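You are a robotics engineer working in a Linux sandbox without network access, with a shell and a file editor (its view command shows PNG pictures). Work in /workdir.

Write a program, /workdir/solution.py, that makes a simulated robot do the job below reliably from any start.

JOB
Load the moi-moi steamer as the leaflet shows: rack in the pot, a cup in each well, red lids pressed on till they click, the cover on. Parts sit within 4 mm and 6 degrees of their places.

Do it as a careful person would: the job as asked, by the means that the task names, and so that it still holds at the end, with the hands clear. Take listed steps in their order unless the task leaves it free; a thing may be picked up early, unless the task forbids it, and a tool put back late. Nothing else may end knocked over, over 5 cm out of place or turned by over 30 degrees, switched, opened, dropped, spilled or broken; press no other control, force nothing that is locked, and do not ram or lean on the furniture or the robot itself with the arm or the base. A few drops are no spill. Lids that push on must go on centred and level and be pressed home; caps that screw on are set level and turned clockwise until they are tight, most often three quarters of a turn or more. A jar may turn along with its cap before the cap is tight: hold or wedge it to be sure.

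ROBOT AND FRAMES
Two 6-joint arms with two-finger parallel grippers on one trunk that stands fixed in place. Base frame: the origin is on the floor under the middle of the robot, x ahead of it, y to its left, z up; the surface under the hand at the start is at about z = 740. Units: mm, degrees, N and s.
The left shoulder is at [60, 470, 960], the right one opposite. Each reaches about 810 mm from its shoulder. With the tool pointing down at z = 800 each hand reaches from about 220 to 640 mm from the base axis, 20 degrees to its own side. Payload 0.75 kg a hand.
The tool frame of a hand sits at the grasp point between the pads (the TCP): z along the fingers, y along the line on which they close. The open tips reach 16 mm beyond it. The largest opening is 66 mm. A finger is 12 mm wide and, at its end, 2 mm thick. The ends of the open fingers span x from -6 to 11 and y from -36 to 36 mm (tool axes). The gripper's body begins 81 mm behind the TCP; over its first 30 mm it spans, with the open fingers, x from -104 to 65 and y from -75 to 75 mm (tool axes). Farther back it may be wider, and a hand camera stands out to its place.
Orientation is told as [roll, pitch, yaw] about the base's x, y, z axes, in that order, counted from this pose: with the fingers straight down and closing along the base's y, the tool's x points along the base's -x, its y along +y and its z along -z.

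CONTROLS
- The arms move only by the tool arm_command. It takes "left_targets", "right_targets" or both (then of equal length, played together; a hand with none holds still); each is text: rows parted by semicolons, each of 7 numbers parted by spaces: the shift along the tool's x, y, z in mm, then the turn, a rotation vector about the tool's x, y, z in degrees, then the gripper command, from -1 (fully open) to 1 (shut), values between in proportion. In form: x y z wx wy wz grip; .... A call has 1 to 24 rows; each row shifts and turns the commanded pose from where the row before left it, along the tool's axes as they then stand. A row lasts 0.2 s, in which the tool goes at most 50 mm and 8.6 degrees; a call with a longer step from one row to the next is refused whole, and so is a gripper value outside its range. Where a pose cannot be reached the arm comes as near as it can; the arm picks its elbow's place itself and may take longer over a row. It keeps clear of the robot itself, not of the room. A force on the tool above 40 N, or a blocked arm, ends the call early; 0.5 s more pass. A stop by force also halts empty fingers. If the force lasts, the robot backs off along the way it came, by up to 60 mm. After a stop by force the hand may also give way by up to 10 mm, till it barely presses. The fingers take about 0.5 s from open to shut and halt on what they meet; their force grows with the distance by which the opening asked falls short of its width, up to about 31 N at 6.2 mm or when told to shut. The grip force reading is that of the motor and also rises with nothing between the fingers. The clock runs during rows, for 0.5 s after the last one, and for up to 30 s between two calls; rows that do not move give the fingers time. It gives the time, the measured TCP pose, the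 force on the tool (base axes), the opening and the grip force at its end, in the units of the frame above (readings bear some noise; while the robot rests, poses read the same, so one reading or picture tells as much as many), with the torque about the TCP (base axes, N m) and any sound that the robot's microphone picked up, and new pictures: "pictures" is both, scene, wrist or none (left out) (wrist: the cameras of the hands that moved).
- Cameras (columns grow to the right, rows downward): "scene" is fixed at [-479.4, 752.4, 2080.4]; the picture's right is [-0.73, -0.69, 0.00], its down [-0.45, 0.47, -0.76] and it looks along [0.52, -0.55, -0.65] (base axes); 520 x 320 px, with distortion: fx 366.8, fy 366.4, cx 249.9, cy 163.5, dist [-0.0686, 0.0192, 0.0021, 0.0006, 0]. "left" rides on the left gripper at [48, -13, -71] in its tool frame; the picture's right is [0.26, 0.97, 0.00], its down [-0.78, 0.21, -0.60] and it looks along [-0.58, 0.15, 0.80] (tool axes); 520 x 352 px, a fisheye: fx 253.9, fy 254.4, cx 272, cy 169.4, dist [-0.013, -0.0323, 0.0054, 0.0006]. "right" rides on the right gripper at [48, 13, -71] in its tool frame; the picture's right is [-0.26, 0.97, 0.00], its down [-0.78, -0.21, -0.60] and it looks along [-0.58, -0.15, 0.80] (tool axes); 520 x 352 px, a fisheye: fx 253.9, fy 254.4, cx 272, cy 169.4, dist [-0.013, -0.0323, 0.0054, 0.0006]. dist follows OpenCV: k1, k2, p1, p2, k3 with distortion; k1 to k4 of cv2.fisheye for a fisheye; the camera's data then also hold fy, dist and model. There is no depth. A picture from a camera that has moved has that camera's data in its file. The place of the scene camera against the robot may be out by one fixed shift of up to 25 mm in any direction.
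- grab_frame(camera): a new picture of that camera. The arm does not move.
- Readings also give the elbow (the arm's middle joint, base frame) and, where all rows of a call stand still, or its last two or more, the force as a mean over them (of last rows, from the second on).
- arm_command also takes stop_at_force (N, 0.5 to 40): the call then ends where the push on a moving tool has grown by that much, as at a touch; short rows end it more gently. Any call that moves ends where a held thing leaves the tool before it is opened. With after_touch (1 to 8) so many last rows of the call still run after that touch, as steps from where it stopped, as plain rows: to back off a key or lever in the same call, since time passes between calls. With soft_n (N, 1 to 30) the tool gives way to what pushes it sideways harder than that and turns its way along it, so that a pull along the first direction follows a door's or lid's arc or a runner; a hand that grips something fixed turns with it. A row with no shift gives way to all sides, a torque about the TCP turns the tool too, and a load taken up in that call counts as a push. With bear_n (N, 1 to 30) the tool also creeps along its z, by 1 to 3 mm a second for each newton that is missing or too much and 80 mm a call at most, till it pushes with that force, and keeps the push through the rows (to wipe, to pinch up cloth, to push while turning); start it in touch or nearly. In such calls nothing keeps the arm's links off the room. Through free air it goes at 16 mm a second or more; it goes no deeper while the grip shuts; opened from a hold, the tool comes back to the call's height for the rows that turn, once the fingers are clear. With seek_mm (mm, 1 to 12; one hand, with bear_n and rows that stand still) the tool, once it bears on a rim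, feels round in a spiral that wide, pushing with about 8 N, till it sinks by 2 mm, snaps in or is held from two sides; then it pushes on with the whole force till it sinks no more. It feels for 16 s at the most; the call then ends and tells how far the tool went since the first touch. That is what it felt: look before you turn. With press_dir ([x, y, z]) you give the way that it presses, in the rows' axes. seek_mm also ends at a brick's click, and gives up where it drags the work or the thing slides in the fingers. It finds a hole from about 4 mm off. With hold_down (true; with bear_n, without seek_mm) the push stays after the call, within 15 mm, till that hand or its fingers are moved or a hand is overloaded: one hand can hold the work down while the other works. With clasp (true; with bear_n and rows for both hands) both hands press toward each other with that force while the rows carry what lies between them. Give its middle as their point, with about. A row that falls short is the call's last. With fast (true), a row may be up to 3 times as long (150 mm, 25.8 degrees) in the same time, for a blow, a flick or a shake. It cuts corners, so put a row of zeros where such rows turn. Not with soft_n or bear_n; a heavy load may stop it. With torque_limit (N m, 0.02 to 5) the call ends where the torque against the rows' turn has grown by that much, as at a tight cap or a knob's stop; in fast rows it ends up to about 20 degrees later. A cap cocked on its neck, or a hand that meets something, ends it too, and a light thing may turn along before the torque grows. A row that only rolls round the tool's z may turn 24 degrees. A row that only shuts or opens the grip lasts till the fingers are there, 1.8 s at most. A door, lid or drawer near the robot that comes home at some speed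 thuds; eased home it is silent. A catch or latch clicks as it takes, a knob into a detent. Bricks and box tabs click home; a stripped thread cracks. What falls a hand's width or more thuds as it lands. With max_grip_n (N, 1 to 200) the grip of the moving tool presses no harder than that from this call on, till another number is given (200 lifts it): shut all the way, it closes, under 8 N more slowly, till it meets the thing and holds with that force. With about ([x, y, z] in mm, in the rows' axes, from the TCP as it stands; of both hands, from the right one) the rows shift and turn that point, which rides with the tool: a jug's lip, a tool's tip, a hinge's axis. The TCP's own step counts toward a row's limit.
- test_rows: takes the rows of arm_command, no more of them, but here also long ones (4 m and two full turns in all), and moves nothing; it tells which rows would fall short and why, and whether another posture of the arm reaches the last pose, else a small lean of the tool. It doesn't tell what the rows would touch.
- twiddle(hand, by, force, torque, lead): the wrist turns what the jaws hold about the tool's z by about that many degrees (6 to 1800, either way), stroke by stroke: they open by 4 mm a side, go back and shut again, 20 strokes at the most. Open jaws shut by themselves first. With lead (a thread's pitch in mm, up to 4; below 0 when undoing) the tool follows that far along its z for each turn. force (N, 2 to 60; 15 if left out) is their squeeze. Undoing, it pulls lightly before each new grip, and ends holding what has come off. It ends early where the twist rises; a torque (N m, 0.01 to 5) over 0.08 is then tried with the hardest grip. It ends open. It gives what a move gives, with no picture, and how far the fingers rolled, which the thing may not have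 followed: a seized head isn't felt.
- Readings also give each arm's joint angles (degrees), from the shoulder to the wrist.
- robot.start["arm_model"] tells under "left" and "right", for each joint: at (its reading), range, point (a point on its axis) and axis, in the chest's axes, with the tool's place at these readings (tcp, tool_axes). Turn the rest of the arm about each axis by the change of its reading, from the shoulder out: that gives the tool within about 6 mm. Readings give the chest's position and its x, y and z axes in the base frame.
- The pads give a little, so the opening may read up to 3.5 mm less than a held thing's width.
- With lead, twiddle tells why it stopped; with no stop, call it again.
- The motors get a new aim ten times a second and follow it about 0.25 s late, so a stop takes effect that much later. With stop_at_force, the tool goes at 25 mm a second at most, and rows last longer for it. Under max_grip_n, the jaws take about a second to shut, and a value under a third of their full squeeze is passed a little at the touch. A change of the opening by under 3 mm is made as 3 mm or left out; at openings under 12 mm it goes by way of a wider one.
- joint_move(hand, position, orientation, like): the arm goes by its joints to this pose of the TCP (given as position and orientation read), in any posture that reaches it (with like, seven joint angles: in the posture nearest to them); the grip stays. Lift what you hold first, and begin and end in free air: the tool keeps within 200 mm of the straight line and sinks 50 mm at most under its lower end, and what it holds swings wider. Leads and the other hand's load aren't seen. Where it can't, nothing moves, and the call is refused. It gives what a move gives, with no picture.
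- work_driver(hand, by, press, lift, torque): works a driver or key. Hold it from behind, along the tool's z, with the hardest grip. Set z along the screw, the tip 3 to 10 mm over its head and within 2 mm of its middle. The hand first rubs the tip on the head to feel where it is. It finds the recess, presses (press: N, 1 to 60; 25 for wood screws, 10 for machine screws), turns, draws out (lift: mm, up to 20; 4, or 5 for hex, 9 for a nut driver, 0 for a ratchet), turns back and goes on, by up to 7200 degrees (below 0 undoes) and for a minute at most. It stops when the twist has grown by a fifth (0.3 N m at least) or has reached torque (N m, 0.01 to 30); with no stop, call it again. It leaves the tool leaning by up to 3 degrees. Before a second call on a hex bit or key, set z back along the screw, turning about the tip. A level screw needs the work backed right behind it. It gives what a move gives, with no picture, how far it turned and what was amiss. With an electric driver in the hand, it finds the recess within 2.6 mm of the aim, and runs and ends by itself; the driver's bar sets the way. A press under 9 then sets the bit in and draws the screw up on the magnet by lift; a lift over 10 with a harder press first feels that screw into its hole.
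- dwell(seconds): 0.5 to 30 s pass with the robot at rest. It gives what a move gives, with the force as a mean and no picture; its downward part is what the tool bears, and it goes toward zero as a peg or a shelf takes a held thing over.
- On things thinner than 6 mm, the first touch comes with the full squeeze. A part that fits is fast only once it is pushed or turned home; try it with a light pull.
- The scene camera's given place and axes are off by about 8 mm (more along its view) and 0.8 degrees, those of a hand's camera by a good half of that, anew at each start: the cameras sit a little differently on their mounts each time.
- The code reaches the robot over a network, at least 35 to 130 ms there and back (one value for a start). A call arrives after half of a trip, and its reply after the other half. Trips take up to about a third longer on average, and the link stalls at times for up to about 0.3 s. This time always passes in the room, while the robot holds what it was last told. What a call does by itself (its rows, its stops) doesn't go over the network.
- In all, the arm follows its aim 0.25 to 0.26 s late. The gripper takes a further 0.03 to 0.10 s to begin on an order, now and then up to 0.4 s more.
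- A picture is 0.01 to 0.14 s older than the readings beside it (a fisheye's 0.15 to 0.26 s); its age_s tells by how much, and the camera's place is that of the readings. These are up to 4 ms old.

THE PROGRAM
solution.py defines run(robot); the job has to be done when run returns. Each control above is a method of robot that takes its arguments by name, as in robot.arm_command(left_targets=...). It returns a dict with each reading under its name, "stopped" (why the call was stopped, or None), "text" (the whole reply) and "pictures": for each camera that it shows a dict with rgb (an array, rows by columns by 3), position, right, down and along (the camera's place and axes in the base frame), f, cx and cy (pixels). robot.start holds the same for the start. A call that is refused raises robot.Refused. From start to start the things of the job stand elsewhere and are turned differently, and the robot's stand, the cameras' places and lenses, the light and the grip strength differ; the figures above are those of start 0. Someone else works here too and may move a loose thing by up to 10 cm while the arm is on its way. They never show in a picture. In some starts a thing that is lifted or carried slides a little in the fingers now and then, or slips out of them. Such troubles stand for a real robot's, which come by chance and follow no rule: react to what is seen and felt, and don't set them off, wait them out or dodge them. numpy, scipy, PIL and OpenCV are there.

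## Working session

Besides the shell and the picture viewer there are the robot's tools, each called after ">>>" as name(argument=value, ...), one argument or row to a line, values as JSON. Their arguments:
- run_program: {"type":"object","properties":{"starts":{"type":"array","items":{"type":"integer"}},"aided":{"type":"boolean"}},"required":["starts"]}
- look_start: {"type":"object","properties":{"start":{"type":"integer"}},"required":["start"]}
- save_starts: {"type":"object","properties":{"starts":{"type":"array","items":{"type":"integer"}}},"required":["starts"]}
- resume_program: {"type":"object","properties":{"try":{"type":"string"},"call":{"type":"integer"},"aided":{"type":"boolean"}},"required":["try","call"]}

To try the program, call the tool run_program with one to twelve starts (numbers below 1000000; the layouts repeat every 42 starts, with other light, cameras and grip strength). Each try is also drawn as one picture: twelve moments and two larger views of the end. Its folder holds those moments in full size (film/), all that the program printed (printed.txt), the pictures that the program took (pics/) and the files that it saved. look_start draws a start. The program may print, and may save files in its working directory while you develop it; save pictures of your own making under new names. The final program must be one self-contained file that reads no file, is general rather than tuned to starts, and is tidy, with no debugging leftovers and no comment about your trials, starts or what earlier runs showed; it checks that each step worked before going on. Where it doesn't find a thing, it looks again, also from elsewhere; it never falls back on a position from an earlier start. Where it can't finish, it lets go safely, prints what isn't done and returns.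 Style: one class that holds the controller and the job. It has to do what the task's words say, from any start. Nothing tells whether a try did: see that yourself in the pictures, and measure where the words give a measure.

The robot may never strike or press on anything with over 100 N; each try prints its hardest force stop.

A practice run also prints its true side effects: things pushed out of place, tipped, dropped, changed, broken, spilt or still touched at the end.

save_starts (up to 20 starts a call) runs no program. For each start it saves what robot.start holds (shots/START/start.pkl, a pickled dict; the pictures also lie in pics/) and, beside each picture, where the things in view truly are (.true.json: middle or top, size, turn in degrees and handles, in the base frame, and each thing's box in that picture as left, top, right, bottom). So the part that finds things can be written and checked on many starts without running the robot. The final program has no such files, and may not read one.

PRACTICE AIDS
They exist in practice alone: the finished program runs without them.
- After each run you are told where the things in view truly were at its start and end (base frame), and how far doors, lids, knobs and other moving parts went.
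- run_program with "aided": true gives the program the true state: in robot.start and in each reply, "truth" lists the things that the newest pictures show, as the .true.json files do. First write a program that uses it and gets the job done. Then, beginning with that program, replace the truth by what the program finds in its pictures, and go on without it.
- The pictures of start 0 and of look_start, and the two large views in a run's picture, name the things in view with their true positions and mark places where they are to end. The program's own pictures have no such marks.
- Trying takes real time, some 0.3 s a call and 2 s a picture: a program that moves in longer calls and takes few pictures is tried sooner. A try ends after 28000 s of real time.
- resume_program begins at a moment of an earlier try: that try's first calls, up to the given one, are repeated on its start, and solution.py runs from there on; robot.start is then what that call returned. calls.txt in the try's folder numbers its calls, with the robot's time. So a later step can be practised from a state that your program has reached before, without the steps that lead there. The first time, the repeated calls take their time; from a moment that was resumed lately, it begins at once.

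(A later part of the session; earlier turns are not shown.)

View /workdir/view/a.png

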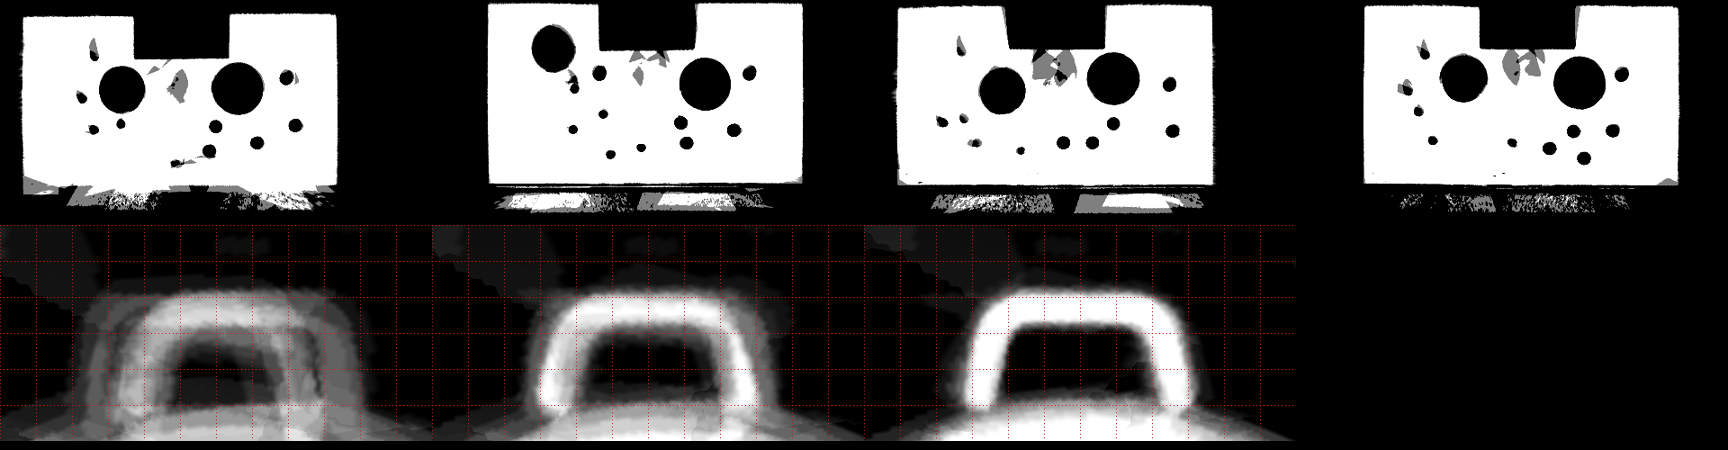

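```bash
cd /workdir && ls -la . src tools runs | head -100 && cat src/a_head.py src/b_kin.py
```

```text
.:
total 88
drwxr-xr-x 10 agent agent  4096 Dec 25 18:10 .
drwxr-xr-x 22 root  root   4096 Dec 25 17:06 ..
drwxr-xr-x  2 agent agent  4096 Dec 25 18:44 __pycache__
-rw-r--r--  1 agent agent   284 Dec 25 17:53 cal26.pkl
-rw-r--r--  1 agent agent  6853 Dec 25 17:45 mounts.pkl
drwxr-xr-x  2 agent agent  4096 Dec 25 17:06 pics
drwxr-xr-x 22 agent agent  4096 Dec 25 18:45 runs
drwxr-xr-x 42 agent agent  4096 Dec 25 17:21 shots
-rw-r--r--  1 agent agent 35985 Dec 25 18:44 solution.py
drwxr-xr-x  2 agent agent  4096 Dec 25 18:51 src
drwxr-xr-x  3 agent agent  4096 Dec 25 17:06 start0
drwxr-xr-x  2 agent agent  4096 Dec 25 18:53 tools
drwxr-xr-x  2 agent agent  4096 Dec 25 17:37 view

runs:
total 88
drwxr-xr-x 22 agent agent 4096 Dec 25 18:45 .
drwxr-xr-x 10 agent agent 4096 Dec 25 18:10 ..
drwxr-xr-x  4 agent agent 4096 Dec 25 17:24 003_start0
drwxr-xr-x  4 agent agent 4096 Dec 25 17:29 004_start0
drwxr-xr-x  4 agent agent 4096 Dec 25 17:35 005_start2
drwxr-xr-x  4 agent agent 4096 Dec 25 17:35 005_start6
drwxr-xr-x  4 agent agent 4096 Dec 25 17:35 005_start7
drwxr-xr-x  4 agent agent 4096 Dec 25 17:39 006_start2
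drwxr-xr-x  4 agent agent 4096 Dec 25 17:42 007_start26
drwxr-xr-x  4 agent agent 4096 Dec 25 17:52 008_start26
drwxr-xr-x  4 agent agent 4096 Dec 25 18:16 009_start0
drwxr-xr-x  4 agent agent 4096 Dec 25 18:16 009_start12
drwxr-xr-x  4 agent agent 4096 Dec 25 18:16 009_start26
drwxr-xr-x  4 agent agent 4096 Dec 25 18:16 009_start33
drwxr-xr-x  4 agent agent 4096 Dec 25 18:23 010_start26
drwxr-xr-x  4 agent agent 4096 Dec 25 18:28 011_start26
drwxr-xr-x  4 agent agent 4096 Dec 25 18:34 012_start26
drwxr-xr-x  4 agent agent 4096 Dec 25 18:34 012_start3
drwxr-xr-x  4 agent agent 4096 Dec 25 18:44 013_start14
drwxr-xr-x  4 agent agent 4096 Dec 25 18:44 013_start56
drwxr-xr-x  4 agent agent 4096 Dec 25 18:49 014_start14
drwxr-xr-x  4 agent agent 4096 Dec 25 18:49 014_start56

src:
total 60
drwxr-xr-x  2 agent agent  4096 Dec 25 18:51 .
drwxr-xr-x 10 agent agent  4096 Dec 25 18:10 ..
-rw-r--r--  1 agent agent  4416 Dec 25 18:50 a_head.py
-rw-r--r--  1 agent agent  4312 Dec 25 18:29 b_kin.py
-rw-r--r--  1 agent agent 15546 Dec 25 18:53 c_vis.py
-rw-r--r--  1 agent agent  3091 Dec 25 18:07 d_cal.py
-rw-r--r--  1 agent agent  7583 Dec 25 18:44 e_move.py
-rw-r--r--  1 agent agent  4139 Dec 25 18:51 f_map.py

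tools:
total 120
drwxr-xr-x  2 agent agent 4096 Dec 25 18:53 .
drwxr-xr-x 10 agent agent 4096 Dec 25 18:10 ..
-rw-r--r--  1 agent agent 2139 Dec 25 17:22 base.py
-rw-r--r--  1 agent agent 3004 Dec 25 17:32 base2.py
-rwxr-xr-x  1 agent agent  150 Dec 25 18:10 build.sh
-rw-r--r--  1 agent agent 1929 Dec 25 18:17 dev.py
-rw-r--r--  1 agent agent  633 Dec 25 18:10 devtail.py
-rw-r--r--  1 agent agent 1389 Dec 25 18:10 exp1.py
-rw-r--r--  1 agent agent 1287 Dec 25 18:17 exp2.py
-rw-r--r--  1 agent agent  507 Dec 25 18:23 exp3.py
-rw-r--r--  1 agent agent  735 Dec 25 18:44 exp4.py
-rw-r--r--  1 agent agent 1189 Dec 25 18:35 exp5.py
-rw-r--r--  1 agent agent 4261 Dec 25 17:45 fing.py
-rw-r--r--  1 agent agent 1997 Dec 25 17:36 fitmodel.py
-rw-r--r--  1 agent agent 1214 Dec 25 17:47 fr.py
-rw-r--r--  1 agent agent 2317 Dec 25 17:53 geo1.py
-rw-r--r--  1 agent agent 1602 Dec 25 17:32 kin.py
-rw-r--r--  1 agent agent  759 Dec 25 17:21 mont.py
-rw-r--r--  1 agent agent 2922 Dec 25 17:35 pnp.py
-rw-r--r--  1 agent agent  932 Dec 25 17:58 t1.py
-rw-r--r--  1 agent agent 1565 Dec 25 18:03 t2.py
-rw-r--r--  1 agent agent  242 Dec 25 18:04 t3.py
-rw-r--r--  1 agent agent 3585 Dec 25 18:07 t4.py
-rw-r--r--  1 agent agent 2228 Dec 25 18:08 t5.py
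-rw-r--r--  1 agent agent  600 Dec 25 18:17 t6.py
-rw-r--r--  1 agent agent 1291 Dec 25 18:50 t7.py
-rw-r--r--  1 agent agent 1600 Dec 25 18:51 t8.py
-rw-r--r--  1 agent agent 1238 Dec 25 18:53 t9.py
-rw-r--r--  1 agent agent 1715 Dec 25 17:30 vis.py
"""Load the moi-moi steamer: rack into the pot, a cup into each well, lids pressed on, cover on.

Units are mm, degrees and N. Every part is round, so the hand cameras find it by fitting its
outline. The same fits calibrate the arms, whose readings are a few degrees off. The pot is
first drawn to where both hands reach into it.
"""
from types import SimpleNamespace as Record

import cv2
import numpy as np
from scipy import ndimage
from scipy.spatial import cKDTree
from scipy.spatial.transform import Rotation

HANDS = ("left", "right")
SIDE = {"left": 1.0, "right": -1.0}
JOINTS = [0, 1, 3, 4, 5, 6]
UP = np.array([0.0, 0.0, 1.0])
TOOL_DOWN = np.diag([-1.0, 1.0, -1.0])
TABLE_Z = 740.0
WIDEST = 66.0
STRETCH = 597.0   # farthest that a wrist is taken from its shoulder

# A part's origin is the middle of its main circle, `level` above its foot. `circles` are
# (radius, height from the origin) and make up the outline that the camera sees.
PARTS = {
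    "lid": Record(count=5, level=12.0, radius=28.0, circles=[(27.9, 0.0), (27.9, -12.0)]),
    "cup": Record(count=5, level=50.0, radius=27.0, circles=[(23.2, 0.0), (23.5, -9.5)]),
    "rack": Record(count=1, level=17.0, radius=102.0, circles=[(101.8, 0.0), (101.8, -2.0)]),
    "cover": Record(count=1, level=10.0, radius=115.0, circles=[(114.8, 0.0), (114.8, -2.0)]),
    "pot": Record(count=1, level=100.0, radius=112.0, circles=[(112.0, 0.0)]),
}
HOLE_RINGS = [(20.0, 8), (32.0, 12), (46.0, 18), (60.0, 24), (74.0, 30), (88.0, 36)]
HOLES = np.array([[r * np.cos(2 * np.pi * k / n), r * np.sin(2 * np.pi * k / n), 0.0]
                  for r, n in HOLE_RINGS for k in range(n)])

CELL = 4.0
GRID = np.mgrid[0:1000:CELL, -900:900:CELL, 0:1].reshape(3, 250, 450).transpose(1, 2, 0)

# Corners of the blocks that a finger fills, from its inner face, in the tool's axes.
FINGER_BLOCKS = [
    np.array([[8, 0, 16], [8, 1.5, 16], [-2, 0, 16], [23, 5, -60], [23, 36, -60], [-30, 8, -60]], float),
    np.array([[19, 24, -36], [24, 39, -48], [24, 41, -62], [24, 5, -62], [0, 41, -62], [-35, 20, -80]], float),
]

# Spread of each arm's unknowns: joint offsets, sag under gravity, camera shift, camera turn.
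ARM_SPREAD = np.array([1.2, 0.8, 1.0, 3.0, 3.0, 3.0] + [0.001, 0.7, 0.7, 1.0, 1.0, 0.001]
                      + [0.5] * 3 + [0.2] * 3)


# How far friction leaves each joint behind its command, and the first guess at its steady lag.
FRICTION = np.array([0.3, 0.75, 0.42, 0.08, 0.1, 0.25])
STEADY_LAG = np.array([0.0, -0.45, 0.2, 0.2, -0.25, 0.0])


class Setback(Exception):
    """A step did not work out."""


class Part(Record):
    """A record that is told apart from others by identity."""

    __eq__, __hash__ = object.__eq__, object.__hash__


def turn(axis, degrees):
    """Rotation about the x (0), y (1) or z (2) axis."""
    c, s = np.cos(np.radians(degrees)), np.sin(np.radians(degrees))
    i, j = (axis + 1) % 3, (axis + 2) % 3
    m = np.eye(3)
    m[i, i], m[i, j], m[j, i], m[j, j] = c, -s, s, c
    return m


def spin(vector):
    """Rotation matrix of a rotation vector in degrees."""
    return cv2.Rodrigues(np.radians(np.asarray(vector, float)))[0]


def angle_of(matrix):
    """Rotation vector, in degrees, of a rotation matrix."""
    return Rotation.from_matrix(matrix).as_rotvec(degrees=True)


def aim(yaw, lean):
    """Tool axes with the fingers leaning by `lean` toward the bearing `yaw`, where the camera looks."""
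    return turn(2, yaw) @ turn(1, -lean) @ TOOL_DOWN


def wrap(degrees, period=360.0):
    return (degrees + period / 2) % period - period / 2


def bearing(vector):
    return np.degrees(np.arctan2(vector[1], vector[0]))


def radial(degrees):
    """Level unit vectors at these bearings."""
    a = np.radians(degrees)
    return np.stack([np.cos(a), np.sin(a), np.zeros_like(a)], -1)


def apart(a, b):
    """Level distance."""
    return float(np.hypot(a[0] - b[0], a[1] - b[1]))


def tilt_of(axes):
    return float(np.degrees(np.arccos(np.clip(axes[2, 2], -1, 1))))


def sample(image, uv):
    return ndimage.map_coordinates(image, [uv[..., 1], uv[..., 0]], order=1, mode="constant")


class Steamer:
    """Controller and job."""

    def __init__(self, robot):
        self.robot, self.reply = robot, robot.start
        self.arms = [self.make_arm(hand) for hand in HANDS]
        for arm in self.arms:
            arm.command = self.read_joints(arm)
        self.parts, self.shots = [], []

    # ------------------------------------------------------------------ kinematics

    def make_arm(self, hand):
        model = self.reply["arm_model"][hand]
        points = np.array(model["point"], float)
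        upper, fore = points[3] - points[1], points[5] - points[3]
        return Part(
            hand=hand, side=SIDE[hand], shoulder=points[1] + self.reply["chest position"],
            upper=np.linalg.norm(upper), fore=np.linalg.norm(fore),
            tool=np.linalg.norm(model["tcp"] - points[5]),
            crook=model["at"][3] - np.degrees(np.arccos(
                upper @ fore / np.linalg.norm(upper) / np.linalg.norm(fore))),
            limits=np.array(model["range"], float)[JOINTS],
            mount=np.zeros(6), errors=np.zeros(len(ARM_SPREAD)),
            lag=STEADY_LAG.copy(), sense=np.zeros(6), opening=WIDEST, load=None, parked=False)

    @staticmethod
    def chain(arm, q):
        """Tool pose at joint angles q, with each joint's axis and a point on it."""
        base = turn(2, -arm.side * q[0])
        elbow = arm.shoulder + arm.upper * (base @ turn(1, q[1] + arm.crook))[:, 2]
        fore = base @ turn(1, q[1] + q[2])
        wrist = elbow + arm.fore * fore[:, 2]
        rolled = fore @ turn(2, -arm.side * q[3])
        axes = rolled @ turn(1, q[4]) @ turn(2, -arm.side * q[5])
        return Record(
            p=wrist + arm.tool * axes[:, 2], R=axes,
            points=np.array([arm.shoulder, arm.shoulder, elbow, wrist, wrist, wrist]),
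            axes=np.array([-arm.side * UP, base[:, 1], base[:, 1], -arm.side * fore[:, 2],
                           rolled[:, 1], -arm.side * axes[:, 2]]))

    @staticmethod
    def jacobian(links, point):
        """Shift of a point on the tool (mm) and turn of the tool (degrees) per joint degree."""
        return np.vstack([np.radians(np.cross(links.axes, point - links.points)).T, links.axes.T])

    @staticmethod
    def inverse(arm, p, R):
        """Joint angles for a tool pose, or None where the arm is too short."""
        w = p - arm.tool * R[:, 2] - arm.shoulder
        c = (w @ w - arm.upper ** 2 - arm.fore ** 2) / (2 * arm.upper * arm.fore)
        if abs(c) > 1:
            return None
        bend = np.arccos(c)
        rise = np.degrees(np.arctan2(np.hypot(w[0], w[1]), w[2])
                          - np.arctan2(arm.fore * np.sin(bend), arm.upper + arm.fore * c))
        m = (turn(2, bearing(w)) @ turn(1, rise + np.degrees(bend))).T @ R
        return np.array([-arm.side * bearing(w), rise - arm.crook, np.degrees(bend) + arm.crook,
                         -arm.side * bearing(m[:, 2]), tilt_of(m),
                         -arm.side * bearing([-m[2, 0], m[2, 1]])])

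    def read_joints(self, arm):
        """Joint readings, made finer with the reading of the tool's pose."""
        q = np.array(self.reply[arm.hand + "_joint angles"], float)[JOINTS]
        R = Rotation.from_euler("xyz", self.reply[arm.hand + "_orientation"],
                                degrees=True).as_matrix() @ TOOL_DOWN
        links = self.chain(arm, q)
        gap = np.r_[self.reply[arm.hand + "_position"] - links.p, angle_of(R @ links.R.T)]
        weights = np.array([0.4, 0.4, 0.4, 1.0, 1.0, 1.0])
        J = self.jacobian(links, links.p) * weights[:, None]
        return q + np.linalg.solve(J.T @ J + np.eye(6), J.T @ (gap * weights))

    def gravity(self, arm, q):
        """Gravity's torque on each joint, as a share of its largest."""
        links = self.chain(arm, q)
        levers = np.cross(links.points[3] + 90 * links.R[:, 2] - links.points, -UP)
        return (levers * links.axes).sum(1) / [600, 600, 300, 90, 90, 90]

    def true_joints(self, arm, q):
        return q + arm.errors[:6] + arm.errors[6:12] * self.gravity(arm, q)

    def camera_pose(self, arm, q):
        """Calibrated tool pose, camera place and camera axes at the joint readings q."""
        links = self.chain(arm, self.true_joints(arm, q))
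        place, axes = self.camera_mount(arm, arm.mount + arm.errors[12:])
        return links, links.p + links.R @ place, links.R @ axes

    @staticmethod
    def camera_mount(arm, error):
        axes = turn(2, -90 - 14.84 * arm.side) @ turn(0, 36.62) @ turn(2, 180)
        return np.array([48.0, -12.8 * arm.side, -70.5]) + error[:3], spin(error[3:]) @ axes
```

```bash
cd /workdir && cat src/c_vis.py
```

```text
    # ------------------------------------------------------------------ pictures

    @staticmethod
    def project(view, points):
        """Pixels of points given in the camera's axes."""
        r = np.hypot(points[..., 0], points[..., 1]) + 1e-9
        t = np.minimum(np.arctan2(r, points[..., 2]), 1.4)
        d = t * np.polyval(view.lens, t * t)
        return points[..., :2] * (d / r)[..., None] * view.focal + view.centre

    def pixels(self, view, points):
        return self.project(view, (points - view.eye) @ view.axes)

    @staticmethod
    def on_level(view, uv, z):
        """Where the rays through these pixels meet the height z."""
        x = (uv - view.centre) / view.focal
        d = np.hypot(x[..., 0], x[..., 1]) + 1e-9
        t = d
        for _ in range(10):
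            t = d / np.polyval(view.lens, t * t)
        rays = np.concatenate([x * (np.sin(t) / d)[..., None], np.cos(t)[..., None]], -1) @ view.axes.T
        return view.eye + rays * ((z - view.eye[2]) / np.minimum(rays[..., 2], -1e-3))[..., None]

    def make_view(self, arm, picture):
        """A hand camera's picture with its pose and its colour classes."""
        rgb = np.asarray(picture["rgb"], np.float32)
        view = Record(arm=arm, q=self.read_joints(arm), width=self.reply[arm.hand + "_grip_width"],
                      rgb=rgb, grey=rgb.mean(2), warmth=rgb[..., 0] - rgb[..., 2], specks=None,
                      focal=np.array([picture["f"], picture["fy"]]),
                      centre=np.array([picture["cx"], picture["cy"]]),
                      lens=np.r_[np.asarray(picture["dist"])[3::-1], 1.0])
        view.shot = Record(arm=arm, q=view.q, sightings=[])
        self.update_pose(view)
        r, g, b = cv2.split(cv2.GaussianBlur(rgb, (0, 0), 0.8))
        cool = (b - r) / (b + r + 20)
        table = cool > 0.12
        view.cool = float(np.median(cool[table])) if table.mean() > 0.02 else 0.3
        hue = (g - b) / np.maximum(r - b, 1)
        view.colour = {"table": cool > 0.5 * view.cool,
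                       "lid": (cool < -0.1) & (hue < 0.25) & (r > 50),
                       "cup": (cool < -0.15) & (hue >= 0.25) & (hue < 0.85) & (r > 60)}
        view.clear = self.clear_of_fingers(view)
        return view

    def clear_of_fingers(self, view):
        """Mask of the pixels that show neither the fingers nor the dark round the lens."""
        rows, cols = view.grey.shape
        u, v = np.meshgrid(np.arange(cols), np.arange(rows))
        mask = (np.hypot(*(np.stack([u, v], -1) - view.centre).transpose(2, 0, 1) / view.focal[0]) < 0.98)
        mask = mask.astype(np.uint8)
        place, axes = self.camera_mount(view.arm, view.arm.mount)
        for side in (-1, 1):
            for corners in FINGER_BLOCKS:
                points = (corners + [0, view.width / 2, 0]) * [1, side, 1]
                for i, a in enumerate(points):
                    for j, b in enumerate(points[:i]):
                        edge = np.linspace(a, b, 6)
                        for c in points[:j]:
                            face = self.project(view, (np.vstack([edge, np.linspace(b, c, 6), np.linspace(c, a, 6)]) - place) @ axes)
                            cv2.fillPoly(mask, [np.round(face).astype(np.int32)], 0)
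        return cv2.erode(mask, np.ones((7, 7), np.uint8), borderValue=0)

    @staticmethod
    def find_edges(image, uv, normals, reach):
        """Along each normal, the offset and the size of the steepest fall in the image."""
        steps = np.arange(-reach - 2, reach + 2.01, 0.5)
        along = normals[:, ::-1] * [-1, 1]
        line = uv[:, None] + steps[None, :, None] * normals[:, None]
        profile = sum(sample(image, line + k * along[:, None]) for k in (-1, 0, 1)) / 3
        fall = -2 * ndimage.gaussian_filter1d(profile, 1.6, axis=1, order=1, mode="nearest")[:, 3:-3]
        i = np.clip(fall.argmax(1), 1, fall.shape[1] - 2)
        a, b, c = (fall[np.arange(len(uv)), i + k] for k in (-1, 0, 1))
        shift = 0.25 * (a - c) / np.minimum(a - 2 * b + c, -1e-9)
        return steps[3:-3][i] + np.clip(shift, -0.5, 0.5), b * ((b >= a) & (b >= c))

    def calibrate_mount(self, view):
        """Find how the camera sits on the hand from the outline of the open fingers."""
        points, tangents = [], []
        for side in (-1, 1):
            near, far = np.array([8.0, 1.44, 16.2]), np.array([-1.85, -0.12, 16.0])
            back, inner = np.array([0.197, 0.442, -1.0]), np.array([-0.369, 0.104, -1.0])
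            tip = np.array([near[0], far[1], far[2]])
            for start, way, steps, sense in ((near, back, np.linspace(3, 28, 12), -1),
                                             (tip, far - tip, np.linspace(0.2, 0.8, 6), 1),
                                             (far, inner, np.linspace(3, 45, 14), 1)):
                points += [(start + s * way + [0, view.width / 2, 0]) * [1, side, 1] for s in steps]
                tangents += [side * sense * way / np.linalg.norm(way) * [1, side, 1]] * len(steps)
        points, tangents = np.array(points), np.array(tangents)

        def seen(error, at=points):
            place, axes = self.camera_mount(view.arm, error)
            return self.project(view, (at - place) @ axes)

        def normals(error):
            d = seen(error, points + 0.1 * tangents) - seen(error)
            return d[:, ::-1] * [1, -1] / np.linalg.norm(d, axis=1)[:, None]

        light = view.rgb[..., 2] / np.median(view.rgb[..., 2][view.clear > 0])
        soft, inward = cv2.GaussianBlur(light, (0, 0), 1.5), normals(np.zeros(6))
        grid = np.mgrid[-14:15, -14:15, -14:15:2].reshape(3, -1).T
        uv = seen(np.zeros(6), points - grid[:, None])
        score = np.clip(sample(soft, uv - 3 * inward) - sample(soft, uv + 3 * inward), -0.5, 0.5)
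        error = np.r_[grid[score.mean(1).argmax()], np.zeros(3)]
        spread = np.array([4.0, 4.0, 4.0, 0.25, 0.25, 0.25])
        for reach in (6, 4, 2, 2):
            uv, n = seen(error), normals(error)
            offset, size = self.find_edges(light, uv, n, reach)
            J = np.array([((seen(error + 1e-3 * e) - uv) * n).sum(1) / 1e-3 for e in np.eye(6)]).T
            w = (size > 0.05) / (1 + (offset * 4 / reach) ** 2) / 0.5 ** 2
            error = error + np.linalg.solve(J.T @ (w[:, None] * J) + np.diag(spread ** -2),
                                            J.T @ (w * offset) - error / spread ** 2)
        if np.mean((size > 0.05) & (np.abs(offset) < 0.7)) < 0.7:
            return False
        view.arm.mount = error
        return True

    # ------------------------------------------------------------------ fitting parts

    @staticmethod
    def outline(kind, eye, count=72):
        """Points and outward directions of a part's outline as seen from `eye` (part's axes).

        A cup shows as its batter, bounded by the rim; the other parts by their silhouettes.
        """
        radii, heights = np.array(PARTS[kind].circles).T
        out = radial(np.arange(count) * 360.0 / count)
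        scale = eye[2] / np.maximum(eye[2] - heights, 1.0)
        centres = np.outer(1 - scale, eye * [1, 1, 0])
        support = out @ centres.T + radii * scale
        i = support.argmin(1) if kind == "cup" else support.argmax(1)
        keep = np.ones(count, bool)
        if kind == "cup":
            flat = centres[i] + out * (radii * scale)[i, None]
            keep = np.linalg.norm(flat - centres[1 - i], axis=1) < (radii * scale)[1 - i] - 0.4
            keep |= np.linalg.norm(centres[1]) < 1.5
        return (out * radii[i, None] + np.outer(heights[i], UP))[keep], out[keep]

    def match_outline(self, view, kind, p, R, reach):
        """Pair a part's outline with edges: part points, edge pixels, normals, share in view."""
        points, out = self.outline(kind, (view.eye - p) @ R)
        uv = self.pixels(view, p + points @ R.T)
        d = self.pixels(view, p + (points + 0.1 * np.cross(UP, out)) @ R.T) - uv
        normals = d[:, ::-1] * [-1, 1] / (np.linalg.norm(d, axis=1)[:, None] + 1e-12)
        offset, size = self.find_edges(np.maximum(view.warmth, 0) if kind == "cup" else view.warmth,
                                       uv, normals, reach)
        edge = uv + offset[:, None] * normals
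        inner, outer = edge - 3 * normals, edge + 3 * normals
        shown = (sample(view.clear, inner) > 0) & (sample(view.clear, outer) > 0)

        def coloured(name, at):
            return sample(view.colour[name].view(np.uint8), at) > 0

        if kind in ("lid", "cup"):
            good = coloured(kind, inner) & ~coloured("lid", outer) & (size > 6)
        else:
            good = coloured("table", outer) & ~coloured("table", edge - 2 * normals) & (size > 3)
        good &= shown
        return points[good], edge[good], normals[good], len(points)

    @staticmethod
    def find_specks(view):
        """Middles of small dark spots: the rack's holes are among them."""
        if view.specks is None:
            shade = np.log(view.grey + 10)
            soft = cv2.GaussianBlur(shade, (0, 0), 1.5)
            dip = cv2.GaussianBlur(shade, (0, 0), 3.0) - soft
            xx, yy, xy = (cv2.Sobel(soft, -1, i, j) for i, j in ((2, 0), (0, 2), (1, 1)))
            y, x = np.nonzero((dip == cv2.dilate(dip, np.ones((5, 5)))) & (dip > 0.04)
                              & (xx * yy - xy * xy > 0.15 * (xx + yy) ** 2)
                              & (view.clear > 0) & ~view.colour["table"])
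            shifts = [(a - b) / (2 * np.minimum(a - 2 * dip[y, x] + b, -1e-9))
                      for a, b in ((dip[y, x - 1], dip[y, x + 1]), (dip[y - 1, x], dip[y + 1, x]))]
            view.specks = np.vstack([np.stack([x + shifts[0], y + shifts[1]], 1), [[-99.0, -99.0]]])
        return view.specks

    def match_holes(self, view, p, R, reach):
        """Pair the rack's holes with dark specks, as two measurements for each."""
        specks = self.find_specks(view)
        gap, j = cKDTree(specks).query(self.pixels(view, p + HOLES @ R.T))
        good = gap < reach
        return (np.repeat(HOLES[good], 2, 0), np.repeat(specks[j[good]], 2, 0),
                np.tile(np.eye(2), (good.sum(), 1)), 2 * len(HOLES))

    def fit(self, view, kind, p0, R0, spread, reaches, holes=False):
        """Refine a part's pose on a picture. `spread` is the doubt about p0, R0 in its own axes.

        The result's `share` tells how much of the part matched; `terms` and `gaps` hold what
        the picture alone says about the pose.
        """
        p, R = p0.copy(), R0.copy()
        prior = 1 / np.r_[spread, 0.2]
        swell = 0.0
        for reach in reaches:
            points, found, normals, total = (self.match_holes(view, p, R, reach) if holes
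                                             else self.match_outline(view, kind, p, R, reach))
            if len(points) < 8:
                return None
            for _ in range(3):
                world = p + points @ R.T
                uv = self.pixels(view, world)
                gap = ((uv - found) * normals).sum(1) + swell
                pull = np.stack([((self.pixels(view, world + 0.01 * e) - uv) * normals).sum(1) / 0.01
                                 for e in R.T], 1)
                J = np.c_[pull, np.radians(np.cross(points, pull)), np.full(len(gap), float(not holes))]
                w = 1 / (1 + (gap / max(0.5, reach / 4)) ** 2) ** 2 / 0.6 ** 2
                off = np.r_[(p - p0) @ R, angle_of(R0.T @ R), swell]
                normal, slope = J.T @ (w[:, None] * J), J.T @ (w * gap)
                step = -np.linalg.solve(normal + np.diag(prior ** 2), slope + off * prior ** 2)
                p, R, swell = p + R @ step[:3], R @ spin(step[3:6]), swell + step[6]
        near = np.abs(gap) < 1.0
        doubt = np.sqrt(np.diag(np.linalg.inv(normal + np.diag(prior ** 2))))
        slope = slope + normal @ step + np.r_[np.zeros(6), swell * prior[6] ** 2]
        normal = normal + np.diag([0, 0, 0, 0, 0, 1e-3, prior[6] ** 2])
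        spare = normal[:5, 5:] @ np.linalg.inv(normal[5:, 5:])
        values, vectors = np.linalg.eigh(normal[:5, :5] - spare @ normal[5:, :5])
        root = np.sqrt(np.maximum(values, 1e-9))
        return Record(kind=kind, p=p, R=R, share=near.sum() / total, agree=near.mean(), doubt=doubt,
                      raw=(points[near], found[near], normals[near], holes),
                      terms=root[:, None] * vectors.T,
                      gaps=vectors.T @ (slope[:5] - spare @ slope[5:]) / root)

    def spot_small(self, view, kind, z):
        """Rough places of the lids or cups that show, taking their tops to be at height z."""
        mask = cv2.morphologyEx(view.colour[kind].astype(np.uint8) & view.clear, cv2.MORPH_OPEN,
                                np.ones((3, 3), np.uint8))
        places = []
        for contour in cv2.findContours(mask, cv2.RETR_EXTERNAL, cv2.CHAIN_APPROX_NONE)[0]:
            if len(contour) < 20:
                continue
            flat = self.on_level(view, contour[:, 0].astype(float), z - 5)[:, :2]
            middle, radius = cv2.minEnclosingCircle(flat.astype(np.float32))
            if 0.55 < radius / PARTS[kind].circles[0][0] < 1.7 and apart(middle, view.eye) < 2.2 * (view.eye[2] - z) + 60:
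                places.append(np.array([middle[0], middle[1], z]))
        return places

    def from_above(self, view, mask, z):
        """A mask of the picture, laid onto the table's grid at height z."""
        uv = self.pixels(view, GRID + z * UP).astype(np.float32)
        return cv2.remap((mask & (view.clear > 0)).astype(np.float32), uv, None, cv2.INTER_LINEAR)

    def spot_large(self, views, kind, foot=TABLE_Z):
        """Score, on the table's grid, of a circle of this part's size against the table."""
        z, radius = foot + PARTS[kind].level, PARTS[kind].radius
        score = np.zeros(GRID.shape[:2], np.float32)
        for view in views:
            near = np.linalg.norm(GRID[..., :2] - view.eye[:2], axis=2) < 2.0 * (view.eye[2] - z) + 50
            table, other = (self.from_above(view, mask, z) * near
                            for mask in (view.colour["table"], ~view.colour["table"]))
            for out in radial(np.arange(0.0, 360.0, 7.5))[:, :2]:
                inner, outer = (-np.round(out * (radius + d) / CELL).astype(int) for d in (-6, 6))
                score += np.roll(other, inner, (0, 1)) * np.roll(table, outer, (0, 1)) / 48
        return cv2.GaussianBlur(score, (0, 0), 1.0)

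    def lock_holes(self, view, p, shift):
        """The rack's pose from its holes, within `shift` of p; its turn is known up to 60 degrees."""
        specks = self.on_level(view, self.find_specks(view), p[2])[:, :2] - p[:2]
        specks = specks[np.linalg.norm(specks, axis=1) < 95 + shift]
        if len(specks) < 8:
            return None
        trials = []
        for yaw in np.arange(0.0, 60.0, 1.5):
            votes = (specks[:, None] - (HOLES @ turn(2, yaw).T)[None, :, :2]).reshape(-1, 2)
            tally = np.histogram2d(*votes.T, bins=2 * shift, range=[[-shift, shift]] * 2)[0]
            tally = ndimage.gaussian_filter(tally, 1.0, mode="constant")
            best = np.unravel_index(tally.argmax(), tally.shape)
            trials.append((tally[best], yaw, np.r_[np.array(best) - shift + 0.5, 0.0]))
        fits = [self.fit(view, "rack", p + step, turn(2, yaw), [5, 5, 2, 1, 1, 3], (2.5, 2, 1.5, 1.2), True)
                for _, yaw, step in sorted(trials, key=lambda t: -t[0])[:4]]
        return max((f for f in fits if f), key=lambda f: f.share, default=None)
```

```bash
cd /workdir && cat src/d_cal.py src/e_move.py src/f_map.py
```

```text
    # ------------------------------------------------------------------ calibration

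    @staticmethod
    def new_part(kind, place, foot=TABLE_Z, yaw=0.0, seat=None):
        """A part at rest. It is also a landmark, so a part that has moved gets a new record."""
        z = foot + PARTS[kind].level
        return Part(kind=kind, p=np.array([place[0], place[1], z]), z=z, yaw=yaw, seat=seat)

    def add_sighting(self, view, part, fit):
        """Keep what a fit says about the part's pose against the camera."""
        ray = (fit.p - view.eye) @ fit.R
        floor = np.diag([0.3, 0.3, 0.3, 0.3, 0.3]) ** 2
        floor[:3, :3] += np.outer(ray, ray) * 0.004 ** 2 + np.eye(3) * (ray @ ray) * 0.001 ** 2
        scale = np.linalg.inv(np.linalg.cholesky(np.eye(5) + fit.terms @ floor @ fit.terms.T))
        view.shot.sightings.append(Record(
            part=part, p=(fit.p - view.eye) @ view.axes, R=view.axes.T @ fit.R,
            terms=scale @ fit.terms, gaps=scale @ fit.gaps))

    def calibrate(self, rounds=2):
        """Solve for both arms' errors and the landmarks' places from all sightings so far."""
        marks = list({s.part for shot in self.shots for s in shot.sightings})
        n = len(ARM_SPREAD)
        column = {part: 2 * n + 3 * i for i, part in enumerate(marks)}
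        prior = np.concatenate([ARM_SPREAD, ARM_SPREAD]
                               + [[300.0, 300.0, 1.0 if part.seat else 0.2] for part in marks]) ** -2
        for _ in range(rounds):
            normal = np.diag(prior)
            slope = prior * np.concatenate([arm.errors for arm in self.arms]
                                           + [[0.0, 0.0, part.p[2] - part.z] for part in marks])
            for shot in self.shots:
                tool, eye, axes = self.camera_pose(shot.arm, shot.q)
                joints = self.jacobian(tool, eye)
                motion = np.c_[joints, joints * self.gravity(shot.arm, shot.q), np.kron(np.eye(2), tool.R)]
                for s in shot.sightings:
                    p, R = eye + axes @ s.p, axes @ s.R
                    gap = s.terms @ np.r_[(s.part.p - p) @ R, np.degrees([-R[2, 1], R[2, 0]])] + s.gaps
                    shift = motion[:3] + np.radians(np.cross(motion[3:].T, p - eye)).T
                    J = np.c_[-s.terms @ np.vstack([R.T @ shift, (R.T @ motion[3:])[:2]]),
                              s.terms[:, :3] @ R.T]
                    at = np.r_[np.arange(n) + n * self.arms.index(shot.arm), column[s.part] + np.arange(3)]
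                    s.misfit = float(np.linalg.norm(gap))
                    w = 1 / (1 + s.misfit ** 2 / 9)
                    normal[np.ix_(at, at)] += w * J.T @ J
                    slope[at] += w * J.T @ gap
            step = -np.linalg.solve(normal, slope)
            for i, arm in enumerate(self.arms):
                arm.errors = arm.errors + step[n * i:n * i + n]
            for part in marks:
                part.p = part.p + step[column[part]:column[part] + 3]

    def update_pose(self, view):
        view.tool, view.eye, view.axes = self.camera_pose(view.arm, view.q)

    # ------------------------------------------------------------------ motion

    def tool_pose(self, arm):
        return self.chain(arm, self.true_joints(arm, self.read_joints(arm)))

    def joints_for(self, arm, p, R):
        """The joint readings at which the tool truly has this pose, or None."""
        q = self.inverse(arm, p, R)
        return None if q is None else 2 * q - self.true_joints(arm, q)

    def reaches(self, arm, p, R, spare=0.0):
        """Whether the arm can take this pose with `spare` mm of stretch left."""
        wrist = p - arm.tool * R[:, 2] - arm.shoulder
        if np.linalg.norm(wrist) > STRETCH - spare or np.hypot(*wrist[:2]) < 170:
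            return False
        q = self.joints_for(arm, p, R)
        return bool(np.all((q > arm.limits[:, 0] + 4 + spare) & (q < arm.limits[:, 1] - 4 - spare)))

    @staticmethod
    def within_reach(arm, p, R):
        """The place, drawn toward the shoulder as far as the arm's length demands."""
        wrist = p - arm.tool * R[:, 2] - arm.shoulder
        excess = np.hypot(*wrist[:2]) - np.sqrt(max(STRETCH ** 2 - wrist[2] ** 2, 0.0))
        return p - max(excess, 0.0) * radial(bearing(wrist))

    def route(self, arm, start, goal, step):
        """Joint angles along a way that swings round the shoulder and keeps a load upright."""
        a, b = self.chain(arm, start), self.chain(arm, goal)
        swing = arm.side * (goal[5] - start[5] - goal[0] + start[0])
        swing += wrap(bearing(b.R[:, 1]) - bearing(a.R[:, 1]) - swing)
        rest = angle_of(a.R.T @ turn(2, -swing) @ b.R)
        ends = [np.array([bearing(w), np.hypot(*w[:2]), w[2]])
                for w in (a.points[3] - arm.shoulder, b.points[3] - arm.shoulder)]
        rows = int(np.ceil(max(np.linalg.norm(b.p - a.p) / step, np.hypot(swing, np.linalg.norm(rest)) / 7.5, 1e-3)))
        paces = np.r_[0.5, np.ones(rows - 1), 0.5] if rows > 1 else np.ones(1)
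        path = []
        for t in np.cumsum(paces)[:-1] / paces.sum():
            heading, radius, height = ends[0] + t * (ends[1] - ends[0])
            R = turn(2, t * swing) @ a.R @ spin(t * rest)
            path.append(self.inverse(arm, arm.shoulder + radius * radial(heading) + height * UP
                                     + arm.tool * R[:, 2], R))
        return path + [goal]

    def send(self, arm, path, still=2, picture=False, **options):
        """Play commanded joint angles as rows. Returns why the arm stopped early, or None."""
        rows = []
        for q in path:
            a, b = self.chain(arm, arm.command), self.chain(arm, q)
            pieces = max(np.linalg.norm(b.p - a.p) / 46, np.linalg.norm(angle_of(a.R.T @ b.R)) / 8.2)
            for between in np.linspace(arm.command, q, int(pieces) + 2)[1:]:
                b = self.chain(arm, between)
                rows.append(np.r_[(b.p - a.p) @ a.R, angle_of(a.R.T @ b.R)])
                a = b
            arm.command = q
        rows += [np.zeros(6)] * still
        grip = 1 - 2 * arm.opening / WIDEST
        for i in range(0, len(rows), 24):
            text = ";".join(" ".join(f"{x:.4f}" for x in (*row, grip)) for row in rows[i:i + 24])
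            shown = {"pictures": "wrist"} if picture and i + 24 >= len(rows) else {}
            self.reply = self.robot.arm_command(**{arm.hand + "_targets": text}, **shown, **options)
            if self.reply["stopped"]:
                arm.command = self.read_joints(arm)
                return self.reply["stopped"]
        return None

    def move(self, arm, p, R, step=36.0, **options):
        """Move the tool to a true pose. Each joint's command leads by what its friction holds back."""
        goal = self.joints_for(arm, self.within_reach(arm, p, R), R)
        last = start = self.read_joints(arm)
        commands = []
        for q in self.route(arm, start, goal, step):
            turning = np.abs(q - last) > 0.04
            arm.sense, last = np.where(turning, np.sign(q - last), arm.sense), np.where(turning, q, last)
            commands.append(q + arm.lag + FRICTION * arm.sense)
            commands[-1][2] = max(commands[-1][2], arm.crook + 5)
        stopped = self.send(arm, commands, **options)
        if not stopped and options.get("still", 2):
            arm.lag += np.clip(goal - self.read_joints(arm), -1.0, 1.0)
        return stopped

    def glide(self, arm, point, target, still=0, **options):
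        """A short step down and aside that brings a point, given in the tool's axes, to the target.

        The command is only shifted, so the joints stay on the same side of their friction.
        The first joint alone, whose friction is widest at the tool, is led across it.
        """
        q = self.read_joints(arm)
        tool = self.chain(arm, self.true_joints(arm, q))
        miss = target - tool.p - tool.R @ point
        out = radial(bearing(tool.points[3] - arm.shoulder))
        across = np.cross(UP, out)
        asked = self.chain(arm, arm.command)
        p = asked.p + 0.8 * (miss @ out) * out + min(miss[2], 0.0) * UP
        command = self.inverse(arm, p, asked.R)
        if command is None:
            raise Setback("the place is out of reach")
        if abs(miss @ across) > 0.5:
            swing = -arm.side * np.degrees(miss @ across / ((target - arm.shoulder) @ out))
            arm.sense[0] = np.sign(swing)
            pushed = q[0] + FRICTION[0] * arm.sense[0]
            command[0] = 0.8 * swing + (command[0] if (command[0] - pushed) * swing > 0 else pushed)
        rows = int(np.linalg.norm(p - asked.p) / 12) + 1
        return self.send(arm, np.linspace(arm.command, command, rows + 1)[1:], still, **options)

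    def line_up(self, arm, point, target, tolerance=0.8):
        """Come down in steps till the point is at the target, which lies in free air."""
        for tries in range(9):
            tool = self.tool_pose(arm)
            at = tool.p + tool.R @ point
            drop = at[2] - target[2]
            if drop < 2.0 and apart(at, target) < tolerance * (1 + tries / 8):
                return
            rest = 0.0 if drop < 9 else min(0.55 * drop, 15.0)
            if self.glide(arm, point, target + rest * UP):
                break
        raise Setback("the hand could not be lined up")

    def travel(self, arm, p, R, **options):
        """Go to a pose by way of a height at which the hand and its load clear everything."""
        for other in self.arms:
            if other is not arm and not other.parked:
                self.park(other)
        arm.parked = False
        height = TABLE_Z + 135 + (arm.load.hang if arm.load else 25)
        tool = self.tool_pose(arm)
        stops = []
        if tool.p[2] < height - 10:
            stops.append((np.r_[tool.p[:2], height], tool.R))
        if p[2] < height - 10:
            stops.append((np.r_[p[:2], height], R))
        for stop in stops:
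            if self.move(arm, *stop, still=0):
                raise Setback("the arm was stopped on its way")
        if self.move(arm, p, R, **options):
            raise Setback("the arm was stopped on its way")

    def park(self, arm):
        arm.parked = True
        others = [(other, other.parked) for other in self.arms]
        for other, _ in others:
            other.parked = True
        self.travel(arm, np.array([340.0, 500.0 * arm.side, 1000.0]), aim(0, 0), still=0)
        for other, parked in others:
            other.parked = parked

    def set_opening(self, arm, opening):
        arm.opening = opening
        self.send(arm, [], still=3)
        return self.reply[arm.hand + "_grip_width"]

    # ------------------------------------------------------------------ finding things

    def fresh_view(self, arm):
        view = self.make_view(arm, self.reply["pictures"][arm.hand])
        self.shots.append(view.shot)
        return view

    def find_small(self, view, leeway):
        """Fits of all lids and cups that stand on the table in this picture."""
        fits = []
        for kind in ("lid", "cup"):
            z = TABLE_Z + PARTS[kind].level
            for p in self.spot_small(view, kind, z):
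                fit = self.fit(view, kind, p, np.eye(3), [12, 12, leeway, leeway / 5, leeway / 5, 1],
                               self.reaches_for(view, p, 9.0))
                if (fit and fit.share > 0.55 and fit.agree > 0.8 and abs(fit.p[2] - z) < 3 * leeway
                        and tilt_of(fit.R) < 3 + leeway / 2):
                    fits.append(fit)
        return fits

    @staticmethod
    def reaches_for(view, p, doubt):
        """Narrowing search widths, in pixels, for a part whose place is in doubt by so many mm."""
        first = float(np.clip(doubt * view.focal[0] / np.linalg.norm(p - view.eye), 3, 16).round())
        return [first] + [r for r in (8, 5, 3) if r < first] + [2]

    def refit(self, view, kind, p, doubt=4.0, R=np.eye(3), leeway=1.5, holes=False):
        """Fit a part that should stand near p; None if the picture does not bear it out."""
        ray = (p - view.eye) @ view.axes
        if np.linalg.norm(ray) > 650 or ray[2] < 0.3 * np.linalg.norm(ray) - PARTS[kind].radius:
            return None
        fit = self.fit(view, kind, p, R, [doubt, doubt, leeway, leeway / 2, leeway / 2, 3],
                       self.reaches_for(view, p, doubt if holes else 1.5 * doubt), holes)
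        least = 0.1 if holes else 0.3 if kind in ("lid", "cup") else 0.2
        if (fit and fit.share > least and fit.agree > 0.7 and apart(fit.p, p) < 3 * doubt
                and abs(fit.p[2] - p[2]) < 3 * leeway):
            return fit
        return None

    def gather_small(self, views, leeway):
        """Group the lids and cups seen in these pictures, calibrating along the way."""
        parts = []
        for view in views:
            view.shot.sightings = []
        for view in views:
            self.update_pose(view)
            for fit in self.find_small(view, leeway):
                same = [part for part in parts if part.kind == fit.kind and apart(part.p, fit.p) < 38]
                if not same:
                    parts.append(self.new_part(fit.kind, fit.p))
                self.add_sighting(view, min(same or parts[-1:], key=lambda part: apart(part.p, fit.p)), fit)
            if leeway > 5 or view is views[-1]:
                self.calibrate()
        return parts

    def find_large(self, views, kinds):
        """Find these large parts on the table; they do not overlap each other or the known ones."""
        found = []
        for view in views:
            self.update_pose(view)
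        scores = {kind: self.spot_large(views, kind) for kind in kinds}
        for _ in range(2 * len(kinds)):
            for kind, score in scores.items():
                for other in self.parts + found:
                    if other.kind != kind and not other.seat:
                        score[np.linalg.norm(GRID[..., :2] - other.p[:2], axis=2)
                              < PARTS[kind].radius + PARTS[other.kind].radius - 15] = 0
            if not scores:
                break
            kind = max(scores, key=lambda k: scores[k].max())
            part = self.new_part(kind, GRID[np.unravel_index(scores[kind].argmax(), scores[kind].shape)])
            fits = [(view, self.refit(view, kind, part.p, 5.0, leeway=3.0)) for view in views]
            if sum(fit.share for _, fit in fits if fit) > 0.35:
                found.append(part)
                del scores[kind]
                for view, fit in fits:
                    if fit:
                        self.add_sighting(view, part, fit)
            else:
                scores[kind][np.linalg.norm(GRID[..., :2] - part.p[:2], axis=2) < 25] = 0
        self.calibrate()
        return found
```

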